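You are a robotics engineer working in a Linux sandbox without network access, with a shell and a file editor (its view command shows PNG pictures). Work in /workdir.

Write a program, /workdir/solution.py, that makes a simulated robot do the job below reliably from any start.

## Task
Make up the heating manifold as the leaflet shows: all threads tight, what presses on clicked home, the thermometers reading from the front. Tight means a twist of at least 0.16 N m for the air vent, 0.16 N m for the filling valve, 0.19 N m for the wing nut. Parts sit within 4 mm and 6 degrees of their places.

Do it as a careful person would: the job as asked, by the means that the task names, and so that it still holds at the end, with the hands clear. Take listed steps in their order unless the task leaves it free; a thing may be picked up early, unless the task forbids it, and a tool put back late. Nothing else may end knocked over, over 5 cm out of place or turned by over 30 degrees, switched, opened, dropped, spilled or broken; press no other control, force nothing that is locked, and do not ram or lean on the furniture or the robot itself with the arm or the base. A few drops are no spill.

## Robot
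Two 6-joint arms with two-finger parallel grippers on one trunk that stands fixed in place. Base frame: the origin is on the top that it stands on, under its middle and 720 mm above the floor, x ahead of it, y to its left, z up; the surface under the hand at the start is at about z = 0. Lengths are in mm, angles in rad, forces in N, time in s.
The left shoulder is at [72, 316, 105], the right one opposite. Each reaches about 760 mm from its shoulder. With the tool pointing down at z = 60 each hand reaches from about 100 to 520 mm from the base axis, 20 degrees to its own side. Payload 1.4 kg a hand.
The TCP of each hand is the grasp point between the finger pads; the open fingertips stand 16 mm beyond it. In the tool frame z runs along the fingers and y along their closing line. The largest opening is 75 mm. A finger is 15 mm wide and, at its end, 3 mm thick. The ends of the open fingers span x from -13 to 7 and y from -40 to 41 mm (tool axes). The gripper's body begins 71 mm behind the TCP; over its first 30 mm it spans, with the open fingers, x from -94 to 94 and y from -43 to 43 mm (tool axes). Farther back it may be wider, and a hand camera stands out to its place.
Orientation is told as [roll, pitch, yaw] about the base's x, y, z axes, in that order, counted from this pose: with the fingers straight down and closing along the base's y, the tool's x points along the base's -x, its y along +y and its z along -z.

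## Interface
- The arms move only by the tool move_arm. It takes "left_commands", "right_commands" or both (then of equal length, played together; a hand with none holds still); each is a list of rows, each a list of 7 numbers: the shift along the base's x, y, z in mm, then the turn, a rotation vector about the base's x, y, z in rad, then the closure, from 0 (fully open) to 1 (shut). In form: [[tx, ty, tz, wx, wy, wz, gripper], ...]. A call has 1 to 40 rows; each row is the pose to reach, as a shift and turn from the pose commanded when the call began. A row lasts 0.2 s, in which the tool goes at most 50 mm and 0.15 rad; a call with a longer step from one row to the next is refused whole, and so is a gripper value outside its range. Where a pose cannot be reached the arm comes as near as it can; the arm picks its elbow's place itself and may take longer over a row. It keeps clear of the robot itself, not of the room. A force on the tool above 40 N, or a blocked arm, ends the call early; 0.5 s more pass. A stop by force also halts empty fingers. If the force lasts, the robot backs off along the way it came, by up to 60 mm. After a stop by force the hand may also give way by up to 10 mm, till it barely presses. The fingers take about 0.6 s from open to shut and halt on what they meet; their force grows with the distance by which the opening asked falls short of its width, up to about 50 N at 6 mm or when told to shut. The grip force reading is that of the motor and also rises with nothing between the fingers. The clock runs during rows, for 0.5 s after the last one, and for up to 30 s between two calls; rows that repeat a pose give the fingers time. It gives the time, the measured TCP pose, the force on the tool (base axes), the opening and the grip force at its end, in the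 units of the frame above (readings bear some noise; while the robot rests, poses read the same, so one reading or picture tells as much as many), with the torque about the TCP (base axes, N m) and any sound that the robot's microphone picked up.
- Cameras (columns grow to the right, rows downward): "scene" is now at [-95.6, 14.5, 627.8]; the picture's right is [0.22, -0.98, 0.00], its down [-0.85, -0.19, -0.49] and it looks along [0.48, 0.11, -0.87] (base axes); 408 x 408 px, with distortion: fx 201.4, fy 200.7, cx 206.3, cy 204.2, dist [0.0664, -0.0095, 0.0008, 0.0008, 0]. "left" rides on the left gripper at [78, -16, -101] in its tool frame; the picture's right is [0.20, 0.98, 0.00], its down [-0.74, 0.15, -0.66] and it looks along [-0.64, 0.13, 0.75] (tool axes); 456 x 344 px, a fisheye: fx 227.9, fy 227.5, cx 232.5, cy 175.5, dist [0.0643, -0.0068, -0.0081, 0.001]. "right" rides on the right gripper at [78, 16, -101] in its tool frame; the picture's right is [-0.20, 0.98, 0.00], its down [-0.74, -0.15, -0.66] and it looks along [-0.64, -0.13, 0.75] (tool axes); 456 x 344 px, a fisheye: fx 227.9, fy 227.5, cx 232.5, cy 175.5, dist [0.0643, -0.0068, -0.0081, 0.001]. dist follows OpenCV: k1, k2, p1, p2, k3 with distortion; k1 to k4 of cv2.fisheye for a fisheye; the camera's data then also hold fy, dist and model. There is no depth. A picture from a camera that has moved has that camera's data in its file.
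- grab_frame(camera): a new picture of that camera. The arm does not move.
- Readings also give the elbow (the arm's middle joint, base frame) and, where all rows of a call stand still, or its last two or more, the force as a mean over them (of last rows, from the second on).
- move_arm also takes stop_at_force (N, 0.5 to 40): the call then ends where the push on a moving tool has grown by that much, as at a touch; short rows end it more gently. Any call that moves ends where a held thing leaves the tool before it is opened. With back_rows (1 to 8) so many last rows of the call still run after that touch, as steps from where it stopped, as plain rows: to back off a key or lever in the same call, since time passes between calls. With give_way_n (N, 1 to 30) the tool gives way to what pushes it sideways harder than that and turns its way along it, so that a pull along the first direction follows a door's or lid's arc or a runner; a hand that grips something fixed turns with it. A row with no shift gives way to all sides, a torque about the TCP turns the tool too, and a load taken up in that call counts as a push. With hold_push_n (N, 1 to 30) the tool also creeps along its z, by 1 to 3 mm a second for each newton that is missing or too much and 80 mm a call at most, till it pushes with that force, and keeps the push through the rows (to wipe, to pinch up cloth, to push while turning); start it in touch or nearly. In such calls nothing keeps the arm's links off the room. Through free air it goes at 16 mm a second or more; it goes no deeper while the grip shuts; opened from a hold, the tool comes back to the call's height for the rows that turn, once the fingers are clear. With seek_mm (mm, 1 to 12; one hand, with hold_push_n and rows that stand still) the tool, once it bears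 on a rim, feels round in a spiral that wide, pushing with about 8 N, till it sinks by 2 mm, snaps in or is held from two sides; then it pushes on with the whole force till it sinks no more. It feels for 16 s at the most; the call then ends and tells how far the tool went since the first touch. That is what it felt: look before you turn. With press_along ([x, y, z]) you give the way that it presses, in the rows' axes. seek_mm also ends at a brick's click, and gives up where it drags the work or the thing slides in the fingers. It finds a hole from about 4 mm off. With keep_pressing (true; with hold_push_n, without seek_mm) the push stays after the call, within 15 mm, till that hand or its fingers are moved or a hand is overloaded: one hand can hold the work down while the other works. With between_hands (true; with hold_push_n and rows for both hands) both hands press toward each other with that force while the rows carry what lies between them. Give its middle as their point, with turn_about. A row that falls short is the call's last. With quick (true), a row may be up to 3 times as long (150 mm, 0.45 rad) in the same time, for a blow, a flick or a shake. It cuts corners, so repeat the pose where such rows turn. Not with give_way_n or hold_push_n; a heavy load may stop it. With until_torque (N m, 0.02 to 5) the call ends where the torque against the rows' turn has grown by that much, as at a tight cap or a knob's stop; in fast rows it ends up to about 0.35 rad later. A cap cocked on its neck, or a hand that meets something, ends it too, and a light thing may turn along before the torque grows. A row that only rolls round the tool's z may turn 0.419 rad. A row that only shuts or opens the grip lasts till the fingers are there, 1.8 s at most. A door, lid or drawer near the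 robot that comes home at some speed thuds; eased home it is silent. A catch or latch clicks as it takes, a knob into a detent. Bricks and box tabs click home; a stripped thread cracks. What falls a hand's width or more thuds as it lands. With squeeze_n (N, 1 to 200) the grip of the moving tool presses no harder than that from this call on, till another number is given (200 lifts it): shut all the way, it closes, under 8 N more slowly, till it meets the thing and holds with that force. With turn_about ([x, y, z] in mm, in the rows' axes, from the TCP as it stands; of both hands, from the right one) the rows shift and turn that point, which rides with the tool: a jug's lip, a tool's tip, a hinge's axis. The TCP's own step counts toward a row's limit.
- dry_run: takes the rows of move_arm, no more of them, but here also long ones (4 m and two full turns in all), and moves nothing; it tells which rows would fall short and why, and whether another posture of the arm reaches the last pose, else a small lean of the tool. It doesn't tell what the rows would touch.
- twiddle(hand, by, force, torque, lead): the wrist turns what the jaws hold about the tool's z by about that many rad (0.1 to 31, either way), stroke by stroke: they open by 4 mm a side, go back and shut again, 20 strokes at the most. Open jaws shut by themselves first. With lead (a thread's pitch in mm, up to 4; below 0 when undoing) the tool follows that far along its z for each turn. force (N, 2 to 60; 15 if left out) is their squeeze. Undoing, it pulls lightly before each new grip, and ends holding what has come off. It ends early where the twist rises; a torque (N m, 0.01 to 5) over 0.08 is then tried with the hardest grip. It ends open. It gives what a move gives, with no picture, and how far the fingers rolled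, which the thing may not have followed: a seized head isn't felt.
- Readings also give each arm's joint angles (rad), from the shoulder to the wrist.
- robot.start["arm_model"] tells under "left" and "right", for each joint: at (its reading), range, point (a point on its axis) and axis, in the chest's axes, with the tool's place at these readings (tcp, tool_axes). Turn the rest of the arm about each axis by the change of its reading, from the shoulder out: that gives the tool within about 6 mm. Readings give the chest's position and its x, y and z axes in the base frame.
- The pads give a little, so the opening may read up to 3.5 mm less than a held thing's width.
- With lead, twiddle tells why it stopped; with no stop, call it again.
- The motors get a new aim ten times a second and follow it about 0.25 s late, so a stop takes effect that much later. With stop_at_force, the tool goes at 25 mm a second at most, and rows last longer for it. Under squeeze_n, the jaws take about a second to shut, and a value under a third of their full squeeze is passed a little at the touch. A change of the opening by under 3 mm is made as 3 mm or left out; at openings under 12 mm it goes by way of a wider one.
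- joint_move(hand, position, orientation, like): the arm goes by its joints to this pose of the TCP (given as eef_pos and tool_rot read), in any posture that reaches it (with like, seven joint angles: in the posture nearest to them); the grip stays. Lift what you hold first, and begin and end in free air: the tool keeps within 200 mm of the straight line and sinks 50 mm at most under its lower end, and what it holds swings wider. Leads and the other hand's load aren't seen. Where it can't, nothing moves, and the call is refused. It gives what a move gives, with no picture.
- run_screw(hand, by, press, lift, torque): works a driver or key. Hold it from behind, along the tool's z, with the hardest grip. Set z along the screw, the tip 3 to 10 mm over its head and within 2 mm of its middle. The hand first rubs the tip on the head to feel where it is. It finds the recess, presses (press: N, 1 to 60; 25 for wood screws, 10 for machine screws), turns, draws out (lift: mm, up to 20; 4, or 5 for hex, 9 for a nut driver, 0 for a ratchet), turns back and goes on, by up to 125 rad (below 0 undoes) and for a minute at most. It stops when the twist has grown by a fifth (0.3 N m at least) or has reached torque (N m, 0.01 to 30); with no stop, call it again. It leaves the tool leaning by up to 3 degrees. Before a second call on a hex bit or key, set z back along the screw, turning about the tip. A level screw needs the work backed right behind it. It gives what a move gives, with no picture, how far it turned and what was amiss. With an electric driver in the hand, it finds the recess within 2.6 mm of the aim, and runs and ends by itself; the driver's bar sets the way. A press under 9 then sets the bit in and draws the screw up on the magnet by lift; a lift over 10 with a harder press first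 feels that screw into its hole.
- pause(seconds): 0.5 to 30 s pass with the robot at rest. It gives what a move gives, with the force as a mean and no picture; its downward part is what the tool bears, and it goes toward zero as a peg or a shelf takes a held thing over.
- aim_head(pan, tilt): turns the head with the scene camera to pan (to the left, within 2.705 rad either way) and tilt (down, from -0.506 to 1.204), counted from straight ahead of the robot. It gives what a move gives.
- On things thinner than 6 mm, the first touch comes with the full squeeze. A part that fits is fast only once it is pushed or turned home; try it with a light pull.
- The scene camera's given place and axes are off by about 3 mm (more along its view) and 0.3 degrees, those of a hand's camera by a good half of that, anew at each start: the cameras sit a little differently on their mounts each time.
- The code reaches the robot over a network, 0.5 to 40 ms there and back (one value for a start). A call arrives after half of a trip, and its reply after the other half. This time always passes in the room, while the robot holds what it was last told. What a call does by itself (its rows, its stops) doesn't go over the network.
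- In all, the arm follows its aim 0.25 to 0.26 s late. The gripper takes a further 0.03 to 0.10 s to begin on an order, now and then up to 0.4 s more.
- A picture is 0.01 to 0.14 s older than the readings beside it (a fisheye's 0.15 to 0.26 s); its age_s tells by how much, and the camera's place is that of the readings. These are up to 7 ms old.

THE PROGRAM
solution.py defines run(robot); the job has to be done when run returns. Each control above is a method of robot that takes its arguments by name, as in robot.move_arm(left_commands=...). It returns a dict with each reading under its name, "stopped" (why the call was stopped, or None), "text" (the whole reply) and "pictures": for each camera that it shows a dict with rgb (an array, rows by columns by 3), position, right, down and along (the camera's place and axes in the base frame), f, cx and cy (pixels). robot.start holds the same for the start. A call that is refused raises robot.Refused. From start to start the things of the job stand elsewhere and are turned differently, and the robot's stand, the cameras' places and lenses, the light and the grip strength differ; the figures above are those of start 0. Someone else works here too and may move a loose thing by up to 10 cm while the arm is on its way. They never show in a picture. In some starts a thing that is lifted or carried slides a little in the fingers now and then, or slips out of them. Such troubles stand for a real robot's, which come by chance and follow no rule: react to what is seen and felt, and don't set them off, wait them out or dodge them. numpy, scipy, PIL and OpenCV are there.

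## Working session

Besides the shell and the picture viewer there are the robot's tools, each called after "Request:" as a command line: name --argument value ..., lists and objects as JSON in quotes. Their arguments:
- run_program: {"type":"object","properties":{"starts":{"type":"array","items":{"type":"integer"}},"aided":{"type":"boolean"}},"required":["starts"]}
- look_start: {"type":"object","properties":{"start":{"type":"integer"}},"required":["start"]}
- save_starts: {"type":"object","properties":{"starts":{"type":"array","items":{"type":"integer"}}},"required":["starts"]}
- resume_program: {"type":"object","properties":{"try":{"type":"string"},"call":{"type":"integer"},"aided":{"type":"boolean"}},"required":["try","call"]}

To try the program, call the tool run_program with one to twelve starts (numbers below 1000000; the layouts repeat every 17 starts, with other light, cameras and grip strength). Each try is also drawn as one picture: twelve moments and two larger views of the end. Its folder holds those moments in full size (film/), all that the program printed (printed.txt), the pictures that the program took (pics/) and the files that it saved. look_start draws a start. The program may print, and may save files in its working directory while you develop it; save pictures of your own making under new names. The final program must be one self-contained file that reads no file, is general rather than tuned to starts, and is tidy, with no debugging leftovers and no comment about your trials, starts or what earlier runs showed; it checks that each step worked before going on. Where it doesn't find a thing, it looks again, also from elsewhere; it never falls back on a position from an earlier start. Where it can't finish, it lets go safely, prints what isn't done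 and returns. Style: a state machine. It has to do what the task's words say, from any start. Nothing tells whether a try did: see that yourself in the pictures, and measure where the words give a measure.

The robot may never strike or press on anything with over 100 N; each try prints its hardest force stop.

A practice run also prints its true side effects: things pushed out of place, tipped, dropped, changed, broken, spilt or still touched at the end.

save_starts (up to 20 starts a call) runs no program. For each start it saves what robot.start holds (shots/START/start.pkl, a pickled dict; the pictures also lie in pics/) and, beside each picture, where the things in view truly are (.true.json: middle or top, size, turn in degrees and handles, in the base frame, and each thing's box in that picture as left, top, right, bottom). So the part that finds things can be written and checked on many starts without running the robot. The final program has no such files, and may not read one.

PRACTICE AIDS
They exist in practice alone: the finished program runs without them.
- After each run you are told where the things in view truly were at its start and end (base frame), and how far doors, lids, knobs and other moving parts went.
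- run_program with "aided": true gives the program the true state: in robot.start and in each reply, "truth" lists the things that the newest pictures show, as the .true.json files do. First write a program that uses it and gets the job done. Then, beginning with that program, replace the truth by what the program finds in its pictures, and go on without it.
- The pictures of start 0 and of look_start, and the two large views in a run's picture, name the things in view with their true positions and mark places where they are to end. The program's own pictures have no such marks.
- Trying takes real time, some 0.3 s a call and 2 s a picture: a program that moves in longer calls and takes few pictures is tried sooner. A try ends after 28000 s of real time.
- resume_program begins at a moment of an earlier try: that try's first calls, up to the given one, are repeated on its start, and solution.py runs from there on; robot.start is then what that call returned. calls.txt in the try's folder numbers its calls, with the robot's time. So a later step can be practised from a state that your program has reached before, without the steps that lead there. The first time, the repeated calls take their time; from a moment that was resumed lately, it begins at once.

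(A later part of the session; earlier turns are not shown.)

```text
truly, at the end (base frame, mm): red-ended bar middle [447.0, -40.0, 45.0], turned -90.0 degrees; blue-ended bar middle [337.0, -40.0, 45.0], turned -90.0 degrees; clamp middle [400.0, 72.0, 55.0], turned 90.0 degrees; clamp middle [400.0, -169.0, 55.0], turned -90.0 degrees; control unit middle [514.0, -49.0, 21.0], turned 90.0 degrees; wing nut middle [400.0, -168.0, 75.0], turned -66.0 degrees; wing nut middle [400.0, 72.0, 75.0], turned 60.0 degrees; flow meter middle [456.0, -124.0, 86.0], turned -64.0 degrees; flow meter middle [455.0, 26.0, 86.0], turned -83.0 degrees; flow meter middle [455.0, -74.0, 86.0], turned -43.0 degrees; flow meter middle [455.0, -24.0, 86.0], turned 177.0 degrees; actuator middle [346.0, 26.0, 83.0], turned -122.0 degrees; actuator middle [346.0, -24.0, 83.0], turned -40.0 degrees; actuator middle [214.0, -128.0, 20.0], turned -17.0 degrees; actuator middle [345.0, -74.0, 83.0], turned -69.0 degrees; red thermometer middle [455.0, 111.0, 74.0], turned -90.0 degrees
done: control unit
done: red bar
done: blue bar
done: right clamp
done: left clamp
done: right wing nut
trouble: the right arm was stopped (stopped in row 9 (right hand): the held thing left the tool; the commanded pose is now the measured one)
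trouble: the wing nut is not where it was
done: left wing nut
done: flow meter 1
done: flow meter 2
done: flow meter 3
done: flow meter 4
done: actuator 1
done: actuator 2
done: actuator 3
done: red thermometer
trouble: the blue thermometer does not snap home
done: blue thermometer
done: filling valve
done: air vent
not done: actuator 4

start 66: the program ran to its end; ended at 3764 s after 2160 calls; force stops 0; side effects: none; picture: runs/020_start66/film.png
truly, at the start (base frame, mm): red-ended bar middle [224.0, 94.0, 26.0], turned -98.0 degrees; blue-ended bar middle [210.0, -344.0, 26.0], turned -92.0 degrees; clamp middle [463.0, -554.0, 9.0], turned -87.0 degrees; clamp middle [524.0, -405.0, 9.0], turned -21.0 degrees; control unit middle [589.0, 144.0, 17.0], turned 163.0 degrees; wing nut middle [220.0, -618.0, 9.0], turned 139.0 degrees; flow meter middle [377.0, 79.0, 12.0], turned -22.0 degrees; flow meter middle [340.0, 135.0, 28.0], turned -91.0 degrees; flow meter middle [314.0, 209.0, 28.0], turned -113.0 degrees; flow meter middle [313.0, 314.0, 28.0], turned -108.0 degrees; actuator middle [333.0, -541.0, 20.0], turned -90.0 degrees; actuator middle [325.0, -420.0, 20.0], turned 46.0 degrees; red thermometer middle [467.0, 58.0, 13.0], turned -67.0 degrees; blue thermometer middle [405.0, 180.0, 13.0], turned -70.0 degrees; air vent middle [562.0, 283.0, 16.0], turned 157.0 degrees; filling valve middle [474.0, 216.0, 15.0], turned 17.0 degrees
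truly, at the end (base frame, mm): red-ended bar middle [446.0, -138.0, 45.0], turned -90.0 degrees; blue-ended bar middle [337.0, -138.0, 45.0], turned -90.0 degrees; clamp middle [399.0, -29.0, 55.0], turned -90.0 degrees; clamp middle [400.0, -269.0, 56.0], turned -90.0 degrees; control unit middle [514.0, -149.0, 21.0], turned 90.0 degrees; wing nut middle [400.0, -29.0, 75.0], turned -44.0 degrees; wing nut middle [400.0, -269.0, 77.0], turned 93.0 degrees; flow meter middle [455.0, -222.0, 86.0], turned -167.0 degrees; flow meter middle [455.0, -72.0, 86.0], turned -45.0 degrees; flow meter middle [455.0, -122.0, 86.0], turned -115.0 degrees; flow meter middle [455.0, -172.0, 86.0], turned 169.0 degrees; actuator middle [345.0, -122.0, 83.0], turned -45.0 degrees; actuator middle [345.0, -72.0, 83.0], turned -95.0 degrees; actuator middle [345.0, -222.0, 83.0], turned -156.0 degrees; actuator middle [345.0, -172.0, 83.0], turned -9.0 degrees; red thermometer middle [454.0, 13.0, 74.0], turned -89.0 degrees
trouble: the red thermometer lies otherwise than thought
done: control unit
done: red bar
done: blue bar
done: right clamp
done: left clamp
trouble: the wing nut lies otherwise than thought
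done: right wing nut
trouble: the hand does not get down to the wing nut
trouble: the hand does not get down to the wing nut
done: left wing nut
done: flow meter 1
done: flow meter 2
done: flow meter 3
trouble: the left arm has no clear way
trouble: the right arm was stopped (stopped in row 6 (right hand): the held thing left the tool; the commanded pose is now the measured one)
trouble: the flow meter lies otherwise than thought
done: flow meter 4
trouble: the right arm was stopped (stopped in row 9 (right hand): the held thing left the tool; the commanded pose is now the measured one)
done: actuator 1
done: actuator 2
trouble: the right arm was stopped (stopped in row 12 (right hand): the held thing left the tool; the commanded pose is now the measured one)
done: actuator 4
trouble: the actuator lies otherwise than thought
done: actuator 3
done: red thermometer
done: blue thermometer
done: filling valve
done: air vent
the manifold is made up
```

```bash
cd /workdir; ls; wc -l src/*; ls runs | tail -20; for s in 52 56 57 65; do echo "== $s"; grep -n -i "no plan\|NO PLAN\|actuator 4" runs/020_start$s/log.txt | head -12 | cut -c1-220; done
```

```text
bak
dev
pics
runs
shots
solution.py
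src
start0
v
   112 src/a_geom.py
   136 src/b_shape.py
   231 src/c_parts.py
   245 src/d_vision.py
    68 src/e_kin.py
   403 src/f_arm.py
   325 src/g_room.py
   288 src/h_plan.py
   244 src/i_bench.py
   202 src/j_hands.py
   300 src/k_join.py
   206 src/l_job.py
  2760 total
019_start38
019_start39
019_start41
019_start42
019_start43
019_start44
019_start46
019_start48
020_start52
020_start53
020_start54
020_start56
020_start57
020_start60
020_start61
020_start62
020_start63
020_start64
020_start65
020_start66
== 52
43: 373 209 NO PLAN control unit []
891:2530 1588 NO PLAN actuator 4 [array([250.893, -73.558,  21.27 ])]
894:2554 1592 NO PLAN actuator 4 [array([252.606, -72.536,  20.268])]
897:2578 1596 NO PLAN actuator 4 [array([252.35 , -70.812,  20.268])]
900:2599 1600 NO PLAN actuator 4 [array([253.539, -71.027,  20.268])]
903:2620 1604 NO PLAN actuator 4 [array([253.216, -70.962,  20.268])]
906:2640 1608 NO PLAN actuator 4 [array([253.349, -71.69 ,  20.268])]
909:2660 1612 NO PLAN actuator 4 [array([253.426, -70.644,  20.268])]
912:2681 1616 NO PLAN actuator 4 [array([254.576, -71.603,  20.268])]
915:2703 1620 NO PLAN actuator 4 [array([251.055, -71.904,  20.268])]
918:2724 1624 NO PLAN actuator 4 [array([252.604, -71.048,  20.268])]
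921:2746 1628 NO PLAN actuator 4 [array([252.724, -70.946,  20.268])]
== 56
876:2604 1567 NO PLAN actuator 4 [array([ 473.258, -366.407,   22.597])]
879:2630 1573 NO PLAN actuator 4 [array([ 471.233, -365.077,   20.268])]
882:2647 1577 NO PLAN actuator 4 [array([ 472.187, -366.366,   20.268])]
885:2672 1585 NO PLAN actuator 4 [array([ 472.461, -365.308,   20.268])]
888:2690 1589 NO PLAN actuator 4 [array([ 471.984, -363.853,   20.268])]
891:2708 1593 NO PLAN actuator 4 [array([ 471.461, -365.942,   20.268])]
894:2733 1601 NO PLAN actuator 4 [array([ 470.366, -366.2  ,   20.268])]
897:2757 1609 NO PLAN actuator 4 [array([ 473.015, -365.6  ,   20.268])]
900:2776 1613 NO PLAN actuator 4 [array([ 472.349, -365.047,   20.268])]
903:2793 1617 NO PLAN actuator 4 [array([ 471.802, -364.34 ,   20.268])]
906:2826 1637 NO PLAN actuator 4 [array([ 472.895, -363.377,   20.268])]
909:2845 1641 NO PLAN actuator 4 [array([ 471.383, -366.497,   20.268])]
== 57
1192:2986 1791 NO PLAN actuator 4 [array([ 450.015, -314.584,   19.822])]
1195:3011 1799 NO PLAN actuator 4 [array([ 449.109, -312.983,   20.268])]
1198:3029 1803 NO PLAN actuator 4 [array([ 449.207, -312.57 ,   20.268])]
1201:3045 1807 NO PLAN actuator 4 [array([ 448.113, -312.061,   20.268])]
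1204:3060 1811 NO PLAN actuator 4 [array([ 448.075, -311.604,   20.268])]
1207:3076 1815 NO PLAN actuator 4 [array([ 447.678, -311.99 ,   20.268])]
1210:3092 1819 NO PLAN actuator 4 [array([ 448.879, -313.416,   20.268])]
1213:3109 1823 NO PLAN actuator 4 [array([ 449.713, -312.877,   20.268])]
1216:3125 1827 NO PLAN actuator 4 [array([ 450.01 , -312.703,   20.268])]
1219:3141 1831 NO PLAN actuator 4 [array([ 450.709, -312.376,   20.268])]
1222:3159 1835 NO PLAN actuator 4 [array([ 449.205, -312.632,   20.268])]
1225:3174 1839 NO PLAN actuator 4 [array([ 448.808, -311.664,   20.268])]
== 65
445:1395 882 NO PLAN left wing nut []
456:1413 892 NO PLAN left wing nut []
949:2653 1619 NO PLAN actuator 4 [array([ 213.239, -130.454,   21.472])]
952:2673 1623 NO PLAN actuator 4 [array([ 212.413, -126.081,   20.268])]
955:2690 1627 NO PLAN actuator 4 [array([ 212.538, -126.95 ,   20.268])]
958:2707 1631 NO PLAN actuator 4 [array([ 212.1  , -126.569,   20.268])]
961:2724 1635 NO PLAN actuator 4 [array([ 212.405, -127.03 ,   20.268])]
964:2744 1639 NO PLAN actuator 4 [array([ 212.356, -125.9  ,   20.268])]
967:2762 1643 NO PLAN actuator 4 [array([ 211.486, -126.446,   20.268])]
970:2785 1651 NO PLAN actuator 4 [array([ 213.508, -127.493,   20.268])]
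973:2804 1655 NO PLAN actuator 4 [array([ 213.104, -126.624,   20.268])]
976:2822 1659 NO PLAN actuator 4 [array([ 212.392, -127.909,   20.268])]
```

```bash
cd /workdir; cat src/h_plan.py
```

```text
# ------------------------------------------------------------------------------------------- planning

HOVER = 45.0
REGRASP_COST = 4.0
BENCH_HALF = 530.0


class Move:
    """One pick and place: the arm, the part, the number of the grasp and the opening before it.

    stops are the poses in which the part may be set down on the bench; they are None if it goes to its place.
    """

    def __init__(self, arm, part, number, opening, stops, cost):
        self.arm, self.part, self.number, self.opening, self.stops, self.cost = arm, part, number, opening, stops, cost


def load_points(arm):
    return None if arm.load is None else apply(arm.held, arm.load.kind.hull)


def column(arm, T, heights):
    """The postures with the tool at these heights above T."""
    return arm.near_joints(np.array([shift(z=h) @ T for h in heights]))


def posture_cost(arm, T):
    """How awkward it is to work with the tool at T; infinite where the arm can't."""
    q = arm.joints(T)
    room = leeway(q)
    return np.where(room > 0.04, 1.5 * ramp(-room, -0.2, -0.04) ** 2 + ramp(-q[..., 2], -0.85, -0.4) ** 2
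                    + 2 * (1 + T[..., 2, 2]), np.inf)


def bench_cost(kind, T, numbers=slice(None)):
    """For grasps of a part that rests at T: how near the hand comes to the bench, and how lopsided it holds.

    A nut that lies on its barrel may have rolled onto one wing; only upright fingers then meet both wings.
    """
    tools, widths, loose = T @ kind.grasps[numbers], kind.widths[numbers], kind.loose[numbers]
    cost = np.full(len(tools), np.inf)
    suited = np.where(loose, abs(T[2, 2] - kind.rests[-1][2, 2]) < 0.5, np.abs(tools[:, 2, 1]) < (0.55 if kind.round else 0.2))
    index = np.nonzero(suited & (tools[:, 2, 2] < -0.4))[0]
    for width in np.unique(widths[index]):
        some = index[widths[index] == width]
        balls = hand_balls('right', round(min(width + 16, OPEN)))
        height = apply(tools[some], balls[:, :3])[..., 2] - balls[:, 3]
        tips, body = height[:, balls[:, 2] > -12].min(1), height[:, balls[:, 2] <= -12].min(1)
        fits = (tips > (0.5 if kind.round else -1.5)) & (body > 2.5)
        cost[some] = np.where(fits, 2 * ramp(-body, -14, -2.5) ** 2 + ramp(-tips, -3, 0), np.inf)
    rolls = not kind.round and abs(T[2, 2]) < 0.2
    cost += np.where(loose, 4 + 3 * rolls + np.maximum(widths - kind.widths[0], 0) / 25, 6 * rolls * ramp(tools[:, 2, 2], -0.92, -0.72))
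    return cost + 8 * tools[:, 2, 1] ** 2


def view_cost(T):
    """How poorly the camera tells where a part lies between the fingers, when it looks along the bench."""
    return 2 * ramp(-T[..., 2, :3] @ unit(CAMERA * (1, 0, 1)), -0.55, -0.2) ** 2


def failure_cost(part, arm, tools):
    """How often the arm has failed to get hold of the part with its tool turned much like each of these."""
    return sum((3.0 * (np.linalg.norm(tools[:, :3, :3] - tool[:3, :3], axis=(1, 2)) < 0.5)
                for hand, tool in part.failures if hand == arm.hand), np.zeros(len(tools)))


def mount_cost(arm, kind, T):
    """Adds to posture_cost: pressing and turning need the wrist above the work, and turning needs it wound back."""
    cost = posture_cost(arm, T) + 1.5 * ramp(-arm.joints(T)[..., 2], -0.95, -0.5) ** 2
    if kind.joint != 'lay':
        wrist = TOOL * T[..., :2, 2] + (kind.joint == 'press') * TOOL_OFFSET * T[..., :2, 0]
        cost = cost + (np.linalg.norm(wrist, axis=-1) / 55) ** 4
    if kind.joint == 'screw':
        cost = cost + 0.4 * (SIDE[arm.hand] * arm.joints(T)[..., 5] - LOWEST[5])
    return cost


class Planner:
    """Chooses grasps, places to set a part down on the way, and paths."""

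    def __init__(self, room):
        self.room, self.barred = room, []
        self.random = np.random.default_rng(1)
        self.views = self.random.uniform([-1.5, -0.6, 0.6, 0.0, 0.8, -1.9], [1.7, 1.1, 2.3, 1.45, 2.34, 1.9], (24000, 6))

    def route(self, arm, goal, opening, beyond=()):
        """A clear path to the posture goal, or None. The robot's guard has to pass it, and the postures beyond it."""
        start, load = arm.q, load_points(arm)
        ends = self.room.clearance(arm, np.array([start, goal]), opening, load=load)
        if ends[1] < 0 or leeway(goal) < 0.02:
            return None
        swing = np.array([550, 550, 450, 300, 250, 130]) + (0 if load is None else np.abs(load).max())
        marks = np.array([0 * CAMERA, CAMERA])

        def clear(a, b, most, slope):
            """Near either end the gap may be small; it has to grow with the level distance from there."""
            q = np.linspace(a, b, int(np.abs(b - a) @ swing / 22) + 3)
            spots = apply(arm.tool(np.r_[[start, goal], q]), marks)[..., :2]
            away = np.linalg.norm(spots[2:, None] - spots[:2], axis=3).max(2)
            need = np.minimum((np.minimum(ends, 3 + most / 4) - 2 + slope * away).min(1), most)
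            return all((self.room.clearance(arm, q[k::4], opening, load=load, most=most + 1) > need[k::4]).all()
                       for k in (2, 0, 1, 3))

        def lifted(q, height, upright):
            return column(arm, arm.tool(q), [height])[0] if upright else arm.raised(q, [height])[0]

        def trials(count):
            yield []
            for level, upright in itertools.product((110, 150, 200, 260), (False, True)):
                up = [lifted(q, max(20.0, level - arm.tool(q)[2, 3]), upright) for q in (start, goal)]
                yield from ([up[1]], [up[0]], up)
            for k in range(count):
                up = [lifted(q, self.random.uniform(20, 160), k % 2) for q in (start, goal)]
                via = (up[0] + up[1]) / 2 + self.random.normal(0, 1, 6) * (0.35, 0.2, 0.3, 0.3, 0.3, 0.5)
                yield [up[0], via, up[1]]

        refusals = 0
        for most, slope, count in ((30, 0.3, 8), (16, 0.2, 40), (8, 0.06, 40)):
            for vias in trials(count):
                path = [start, *(np.clip(q, LOWEST + 0.05, HIGHEST - 0.05) for q in vias), goal]
                if all(clear(a, b, most, slope) for a, b in zip(path, path[1:])):
                    if arm.would_pass(path[1:] + list(beyond)):
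                        return path[1:]
                    refusals += 1
                    if refusals > 6:
                        return None
        return None

    def room_cost(self, arm, T, opening, part, width, present):
        """How tight it is for the hand to come down to T, close to this width on the part and go up again.

        It is infinite where the hand would touch anything; present says whether the part is in the open fingers' way.
        """
        q = arm.raised(arm.joints(T), (0, 15, 30, HOVER))
        if any(other is arm and np.abs(posture - q[0]).max() < 0.2 for other, posture in self.barred):
            return np.inf
        gap = self.room.clearance(arm, q, opening, None if present else part, tips=6.0).min()
        if gap < 1 or leeway(q).min() < 0.02 or self.room.clearance(arm, q[:2], width, part, tips=6.0).min() < 0.5:
            return np.inf
        return 3 * ramp(-gap, -7, -1) ** 2

    def best_tool(self, arm, tools, cost, part, width, spares, present=False, most=10):
        """Of these tool poses, each with a cost so far, the one that is best with the room it finds.

        Gives its whole cost, its number and the best opening; that is width and one of the spares, the first if it can.
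        """
        best = np.inf, None, None
        for k in np.argsort(cost)[:most]:
            for rank, opening in enumerate(np.minimum(width + np.array(spares), OPEN)):
                if cost[k] + 0.4 * rank < best[0]:
                    total = cost[k] + 0.4 * rank + self.room_cost(arm, tools[k], opening, part, width, present)
                    best = (total, k, opening) if total < best[0] else best
        return best

    def placing(self, arm, part, targets, grip, width, final, most=24):
        """Of the poses in which the part may be set down with this grasp, the number of the best and its cost."""
        tools = targets @ grip
        cost = mount_cost(arm, part.kind, tools) if final else posture_cost(arm, tools) + 8 * tools[:, 2, 1] ** 2
        cost, k, _ = self.best_tool(arm, tools, cost, part, width, [12], most=most)
        return k, cost

    def margins(self, part, poses):
        """How much room there is to spare around the part in each of these poses on the bench."""
        room = self.room
        hull = apply(poses, part.kind.hull[:16 + int(part.kind.size.max() / 7)])
        gaps = [room.gap(hull.reshape(-1, 3), part, 50.0, bench=False).reshape(hull.shape[:2]), room.from_bars(hull) - 30,
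                BENCH_HALF - np.abs(hull[..., 1] - room.plate.pose[1, 3]), hull[..., 0] - 20]
        gaps += [np.linalg.norm(hull[..., :2] - foot[:2], axis=2) - 105 for foot in (*map(arm_base, SIDE), 0 * EX)]
        return np.min(gaps, (0, 2), initial=50)

    def stations(self, part, rests):
        """Free places on the bench for the part in each of these ways to rest, with a cost for each."""
        kind, room, bulky = part.kind, self.room, part.kind.size.max() > 300
        spots = np.array([(x, y, 0.0) for x in range(130, 531, 25) for y in range(-550, 551, 25)])
        reach = np.min([np.linalg.norm(spots[:, :2] - arm_base(hand)[:2], axis=1) for hand in SIDE], 0)
        gap = np.minimum(room.gap(spots + 20 * EZ, part, 110.0, bench=False), room.from_bars(spots) - 25)
        gap -= kind.size[:2].min() / 2
        keep = (reach > (150 if bulky else 190)) & (reach < 440) & (gap > (7 if bulky else 22)) & room.on_bench(spots)
        spots, poses, costs = spots[keep][np.argsort(-gap[keep])], [], []
        for rest in rests:
            chosen = []
            for yaw in [0] if kind.alike and rest is kind.rests[0] else np.arange(0, 2 * pi, pi / (12 if bulky else 6)):
                T = np.array([shift(*spot) @ spin(EZ, yaw) @ rest for spot in spots]).reshape(-1, 4, 4)
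                gap, first = self.margins(part, T), len(chosen)
                for k in np.argsort(-gap, kind='stable'):
                    if gap[k] > 7 and all(length((T[k] - other)[:2, 3]) > 45 for other, _ in chosen[first:]):
                        chosen.append((T[k], 1.5 * ramp(-gap[k], -50, -14) ** 2 + 3 * ramp(-gap[k], -14, -7)))
            poses.append(np.array([T for T, _ in chosen]).reshape(-1, 4, 4))
            costs += [cost + length((T - part.pose)[:2, 3]) / 600
                      + 3.0 * sum(length((T - stay)[:3, 2:] * (40, 1)) < 30 for stay in part.stays) for T, cost in chosen]
        return poses, np.array(costs)

    def visit_costs(self, kind, poses, families=slice(None)):
        """For each arm, pose (all resting alike) and family of grasps: the cost, were nothing in the way."""
        costs = np.full((len(self.room.arms), len(poses), kind.family.max() + 1), np.inf, np.float32)
        base = bench_cost(kind, poses[0])
        usable = np.nonzero((base < np.inf) & np.isin(kind.family, np.arange(costs.shape[2])[families]))[0]
        for a, arm in enumerate(self.room.arms):
            for some in batches(usable, 1 + 20000 // len(poses)):
                cost = posture_cost(arm, poses[:, None] @ kind.grasps[some]) + base[some]
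                for k, family in enumerate(kind.family[some]):
                    costs[a, :, family] = np.minimum(costs[a, :, family], cost[:, k])
        return costs

    @staticmethod
    def cheapest_way(kind, poses, visits, tolls, mounts, least):
        """The cost and the steps (arm, place, family) from place 0 to the goal (place -1), with least to two stops.

        A part may be stood up leaning a little, that is with the tool placed as for a steeper family.
        """
        steeper = [np.arange(len(kind.steeper))]
        for _ in kind.leaning_costs[1:]:
            steeper.append(kind.steeper[steeper[-1]])
        steeper, lying = np.array(steeper), poses[:, 2, 2] < 0.7
        extra = np.where(np.outer(lying, kind.leaning_costs), np.inf, kind.leaning_costs)
        drops, onward, values = visits, [mounts], []
        for families, cost in zip(steeper[1:], np.float32(extra.T[1:])):
            drops = np.minimum(drops, visits[..., families] + cost[:, None])
        for _ in range(2):
            values.append(np.float32((visits + onward[-1][:, None]).min((0, 2)) + tolls))
            onward.append((drops + values[-1][:, None]).min(1))
        totals = [(visits[:, 0] + cost).min() if stops >= least else np.inf for stops, cost in enumerate(onward)]
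        steps, place = [], 0
        for stops in range(int(np.argmin(totals)), -1, -1):
            a, family = np.unravel_index(np.argmin(visits[:, place] + onward[stops]), mounts.shape)
            steps.append((a, place, family))
            place = int(np.argmin(drops[a, :, family] + values[stops - 1])) if stops else -1
            lean = np.argmin(visits[a, place, steeper[:, family]] + extra[place]) if stops else 0
            steps.append((a, place, steeper[lean, family]))
        return min(totals), steps

    def plan(self, part, goal, least=0):
        """The next move on the part's cheapest way to its goal with at least so many stops, or None.

        The way is first sought as if nothing stood about; then the room at each of its steps is checked.
        """
        kind, arms = part.kind, self.room.arms
        goals, poses, tolls, loose = goal @ kind.turns, part.pose[None], np.array([np.inf]), kind.loose[kind.first]
        mounts = np.full((len(arms), len(loose)), np.inf, np.float32)
        mounts[:, ~loose] = [mount_cost(arm, kind, goals[:, None] @ kind.grasps[kind.first[~loose]]).min(0) for arm in arms]
        visits, checked, widened = self.visit_costs(kind, poses), {}, False
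        for _ in range(500):
            total, steps = self.cheapest_way(kind, poses, visits, tolls, mounts, least)
            if total > REGRASP_COST + 2 and not widened:
                stations, costs = self.stations(part, kind.rests)
                start = np.where(loose, visits[:, 0].min(0), 0)
                useful = start <= min(np.sort(start[loose])[:60].max(initial=0), 99)
                visits = np.concatenate([visits] + [self.visit_costs(kind, T, useful) for T in stations if len(T)], 1)
                poses, tolls, widened = np.concatenate([poses] + stations), np.r_[tolls, costs + REGRASP_COST], True
                continue
            if total == np.inf:
                break
            unchecked = [step for step in steps if step not in checked]
            if not unchecked:
                (a, _, _), (_, place, family) = steps[:2]
                number, opening = checked[steps[0]]
                tools = poses[place] @ kind.grasps[kind.family == family]
                return Move(arms[a], part, number, opening, None if place < 0 else tools @ inverse(kind.grasps[number]), total)
            a, place, family = step = unchecked[0]
            members, width = np.nonzero(kind.family == family)[0], kind.widths[kind.first[family]]
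            if place < 0:
                checked[step], mounts[a, family] = self.placing(arms[a], part, goals, kind.grasps[members[0]], width, True)
                continue
            tools = poses[place] @ kind.grasps[members]
            cost = posture_cost(arms[a], tools) + bench_cost(kind, poses[place], members)
            if place == 0:
                cost = cost + view_cost(tools) + failure_cost(part, arms[a], tools)
            part.pose = poses[place]
            visits[a, place, family], k, opening = self.best_tool(arms[a], tools, cost, part, width, [22, 14], True)
            part.pose = poses[0]
            checked[step] = None if k is None else (members[k], opening)
        return None

    def viewpoints(self, arm, picture, points):
        """Postures in free air, and for each how well its camera would see each of the points (0 to 1)."""
        T = arm.tool(self.views)
        camera = T @ arm.mount
        keep = (T[:, 2, 3] > 135) & (T[:, 2, 2] < -0.55) & (camera[:, 2, 3] > 190) & (camera[:, 2, 3] < 330)
        sweep, sight = Sweep(picture, []), []
        sweep.open = cv2.erode(sweep.open.astype(np.uint8), np.ones((11, 11), np.uint8), borderValue=0) > 0
        for some in batches(camera[keep], 200):
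            p = apply(inverse(some), points).astype(np.float32)
            distance = np.linalg.norm(p, axis=2)
            steep = (some[:, 2, 3, None] - points[:, 2]) / distance
            sight.append(np.float32(sweep.shows(picture.pixels(p)) * ramp(-distance, -440, -310) * ramp(steep, 0.45, 0.65)))
        return self.views[keep], np.concatenate(sight)
```

```bash
cd /workdir; cat src/l_job.py
```

```text
# --------------------------------------------------------------------------------------------- the job

MOST_TRIES, MOST_SETBACKS, MOST_TIME = 20, 150, 11000


class Job(Joining):
    """The state machine. Each state is a method that gives the next one; any Trouble leads to recover.

    survey -> clear -> choose -> pick -> offer -> fasten -> check -> choose ... -> finish
    A part that is in the way, or can't be fitted as it lies, goes by set_down; a missing one is sought in search.
    """

    def __init__(self, robot):
        super().__init__(robot)
        self.places = leaflet_places()
        self.place = self.move = self.trouble = None
        self.setbacks, self.in_a_row, self.shifts, self.searched = 0, 0, 0, set()

    def run(self, state=None):
        state = state or self.survey
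        while state is not None:
            try:
                log('STATE', state.__name__)
                state = state()
            except (Trouble, self.robot.Refused) as trouble:
                say('trouble:', trouble)
                log('TROUBLE', trouble)
                self.trouble, self.setbacks, self.in_a_row = trouble, self.setbacks + 1, self.in_a_row + 1
                state = self.recover if self.setbacks < MOST_SETBACKS and self.in_a_row < 8 else self.finish

    def survey(self):
        self.take_stock()
        return self.clear

    def clear(self):
        """Moves parts away from where the bars will overhang the plate."""
        room = self.room
        for part in room.loose() * (not room.mounted()):
            margin = 8 if 'bar' in part.kind.name or part.kind is self.places[0].kind else 32
            if part.merit > 0.2 and self.shifts < 10 and room.from_bars(apply(part.pose, part.kind.hull)).min() < margin:
                self.place = next(place for place in self.places if place.kind is part.kind)
                self.move, self.shifts = self.planner.plan(part, self.place.pose(room.plate), 1), self.shifts + 1
                log('CLEAR', part.kind.name, part.middle, self.move and self.move.cost)
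                if self.move is not None:
                    return self.pick
        return self.choose

    def choose(self):
        """Takes up the leaflet's next step and plans the next move for it."""
        room = self.room
        place = next((place for place in self.places if not place.done and place.tries < MOST_TRIES), None)
        if place is None or max(arm.reply['t'] for arm in self.arms) > MOST_TIME or any(
                not other.done and other.step < place.step and other.kind.joint == 'lay' for other in self.places):
            return self.finish
        if place is not self.place:
            self.planner.barred = []
        self.place, self.in_a_row = place, 0
        place.tries += 1
        parts = [place.part] if place.part else sorted(room.loose(place.kind), key=lambda part: -part.merit)
        parts = [part for part in parts if part.merit > 0.2] or parts[:place.kind in self.searched]
        self.move = self.turning_move(place.part) if place.part and place.kind.joint == 'screw' else None
        for part in sorted(parts, key=lambda part: length(part.middle - room.plate.pose[:3, 3]) - 400 * min(part.merit, 0.5)):
            if self.move is not None and (part.place or self.move.cost < REGRASP_COST + 2):
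                break
            move = self.planner.plan(part, place.pose(room.plate))
            if move is not None and (self.move is None or move.cost < self.move.cost) and not (part.place and move.stops is not None):
                self.move = move
        if self.move is not None:
            m = self.move  # dev
            log('PLAN', place.label, m.part.middle, 'merit', m.part.merit, m.arm.hand, 'cost', m.cost, 'final', m.stops is None, 'tilt', angle_between((m.part.pose @ m.part.kind.grasps[m.number])[:3, 2], -EZ))
            return self.pick
        log('NO PLAN', place.label, [part.middle for part in parts])
        self.planner.barred = []
        self.places.sort(key=lambda other: (other.step, other is place))
        for part in parts:
            if part.place is None:
                self.forget(part, part.middle)
        return self.search

    def search(self):
        self.look_for(self.place.kind, self.trail)
        self.searched.add(self.place.kind)
        self.place.tries += 2 * (not self.room.loose(self.place.kind))
        return self.choose

    def pick(self):
        arm, part = self.move.arm, self.move.part
        self.take_hold(self.move)
        self.in_a_row = 0
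        if part.place is not None:
            arm.heard = ''
            self.sight_seat(arm, self.place)
            return self.fasten
        arm.rise(HOVER)
        self.measure_hold(arm, arm.look())
        return self.offer if self.move.stops is None else self.set_down

    def set_down(self):
        self.lay_down(self.move.arm, self.move.stops)
        return self.clear

    def offer(self):
        self.put_on(self.move.arm, self.place)
        self.place.part, self.move.part.place = self.move.part, self.place
        return self.fasten

    def fasten(self):
        arm, place = self.move.arm, self.place
        if place.kind.joint == 'press':
            self.press_home(arm, place)
        place.fast = place.kind.joint != 'screw' or self.screw_home(arm, place)
        self.let_go(arm, self.left_at(arm))
        return self.check

    def left_at(self, arm):
        """Where the load stands on its place."""
        place = self.place
        turn = heading((inverse(place.seen) @ arm.tool() @ arm.held)[:3, 0]) * (place.kind.joint == 'screw')
        height = np.clip(self.above(arm, place), 0, place.kind.lodged) * (not place.fast)
        return shift(z=height) @ place.pose(self.room.plate) @ place.turn @ spin(EZ, turn)

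    def check(self):
        """Looks at the part that has just been left on the manifold, and decides whether the step is done."""
        place, part = self.place, self.place.part
        seat = place.pose(self.room.plate) @ place.turn
        T = self.measure_seated(part, self.move.arm.look())
        if T is not None and place.kind.joint == 'lay':
            place.fast = length(T[:3, 3]) < 4.5 and length(difference(T, np.eye(4))[3:]) < 0.1
        elif T is not None:
            place.fast &= length(T[:2, 3]) < 8 and angle_between(T[:3, 2], EZ) < 0.2
        if place.fast:
            place.done = True
            if T is not None and not place.kind.round:
                part.pose = seat @ shift(*T[:2, 3] * ('bar' in place.label)) @ spin(EZ, heading(T[:3, 0]))
            say('done:', place.label)
            log('DONE', place.label)
        elif T is not None:
            part.pose = seat @ T
            if place.kind.joint == 'lay' or T[2, 3] > place.kind.lodged + 2 and not place.threaded:
                part.place = place.part = None
        elif not place.threaded:
            self.forget(part, part.middle)
        return self.choose

    def recover(self):
        """Frees the arms after a setback, and goes on from what the hand then holds."""
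        for arm in self.arms:
            part, place, empty = arm.load, self.place, isinstance(self.trouble, Slipped) or arm.width < 3
            if part is not None and place.seen is not None and self.move.stops is None:
                dropped_on = empty and length(self.offset(arm, place)[:2]) < 12
                entered = part.place is not None and self.above(arm, place) < place.kind.lodged + 2
                if dropped_on or entered or place.threaded:
                    place.part, part.place, place.fast = part, place, arm.snapped()
                    part.pose, arm.load = self.left_at(arm), None
                else:
                    part.place = place.part = None
            if arm.load is None and place and place.part and arm is self.move.arm and not place.done:
                arm.back_off(HOVER, max(arm.opening, place.kind.widths[0] + 16))
                return self.check
            if arm.load is not None and empty:
                self.lose(arm)
            elif arm.adrift:
                arm.back_off(30, 0 if arm.load else max(arm.opening, arm.width + 16))
        if not self.calibrated:
            return self.survey
        if isinstance(self.trouble, Unseen):
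            self.planner.barred.append((self.move.arm, self.move.arm.q))
            self.find_manifold()
        if self.move is None or self.move.arm.load is None:
            if isinstance(self.trouble, NoWay):
                self.place.tries -= 0.75
            return self.clear
        if self.move.stops is None and self.in_a_row < 2 and not isinstance(self.trouble, NoWay):
            return self.offer
        self.move.stops = self.refuges(self.move.part)
        return self.set_down

    def refuges(self, part):
        """Poses on the bench in which the load may be left; a round one is to lie as it did when it was taken up."""
        T = part.settled(part.middle + EZ)
        rests = [shift(*-T[:2, 3]) @ T] if part.kind.round else part.kind.rests[:2]
        stops = np.concatenate(self.planner.stations(part, rests)[0])
        if self.in_a_row > 3:
            self.planner.barred = []
        return np.r_[stops, T[None]] if self.room.from_bars(T[:3, 3]) > 40 else stops

    def finish(self):
        """Takes the hands clear, with nothing in them, and says what is not done."""
        for arm in self.arms:
            try:
                if arm.load is not None and arm.load.place is None:
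                    self.lay_down(arm, self.refuges(arm.load))
                elif arm.load is not None or arm.adrift:
                    arm.load = None
                    arm.back_off(HOVER, arm.width + 16)
                self.park(arm)
            except (Trouble, self.robot.Refused) as trouble:
                say('trouble:', trouble)
        undone = [place.label for place in self.places if not place.done]
        say('not done: ' + ', '.join(undone) if undone else 'the manifold is made up')


def run(robot):
    Job(robot).run()
```

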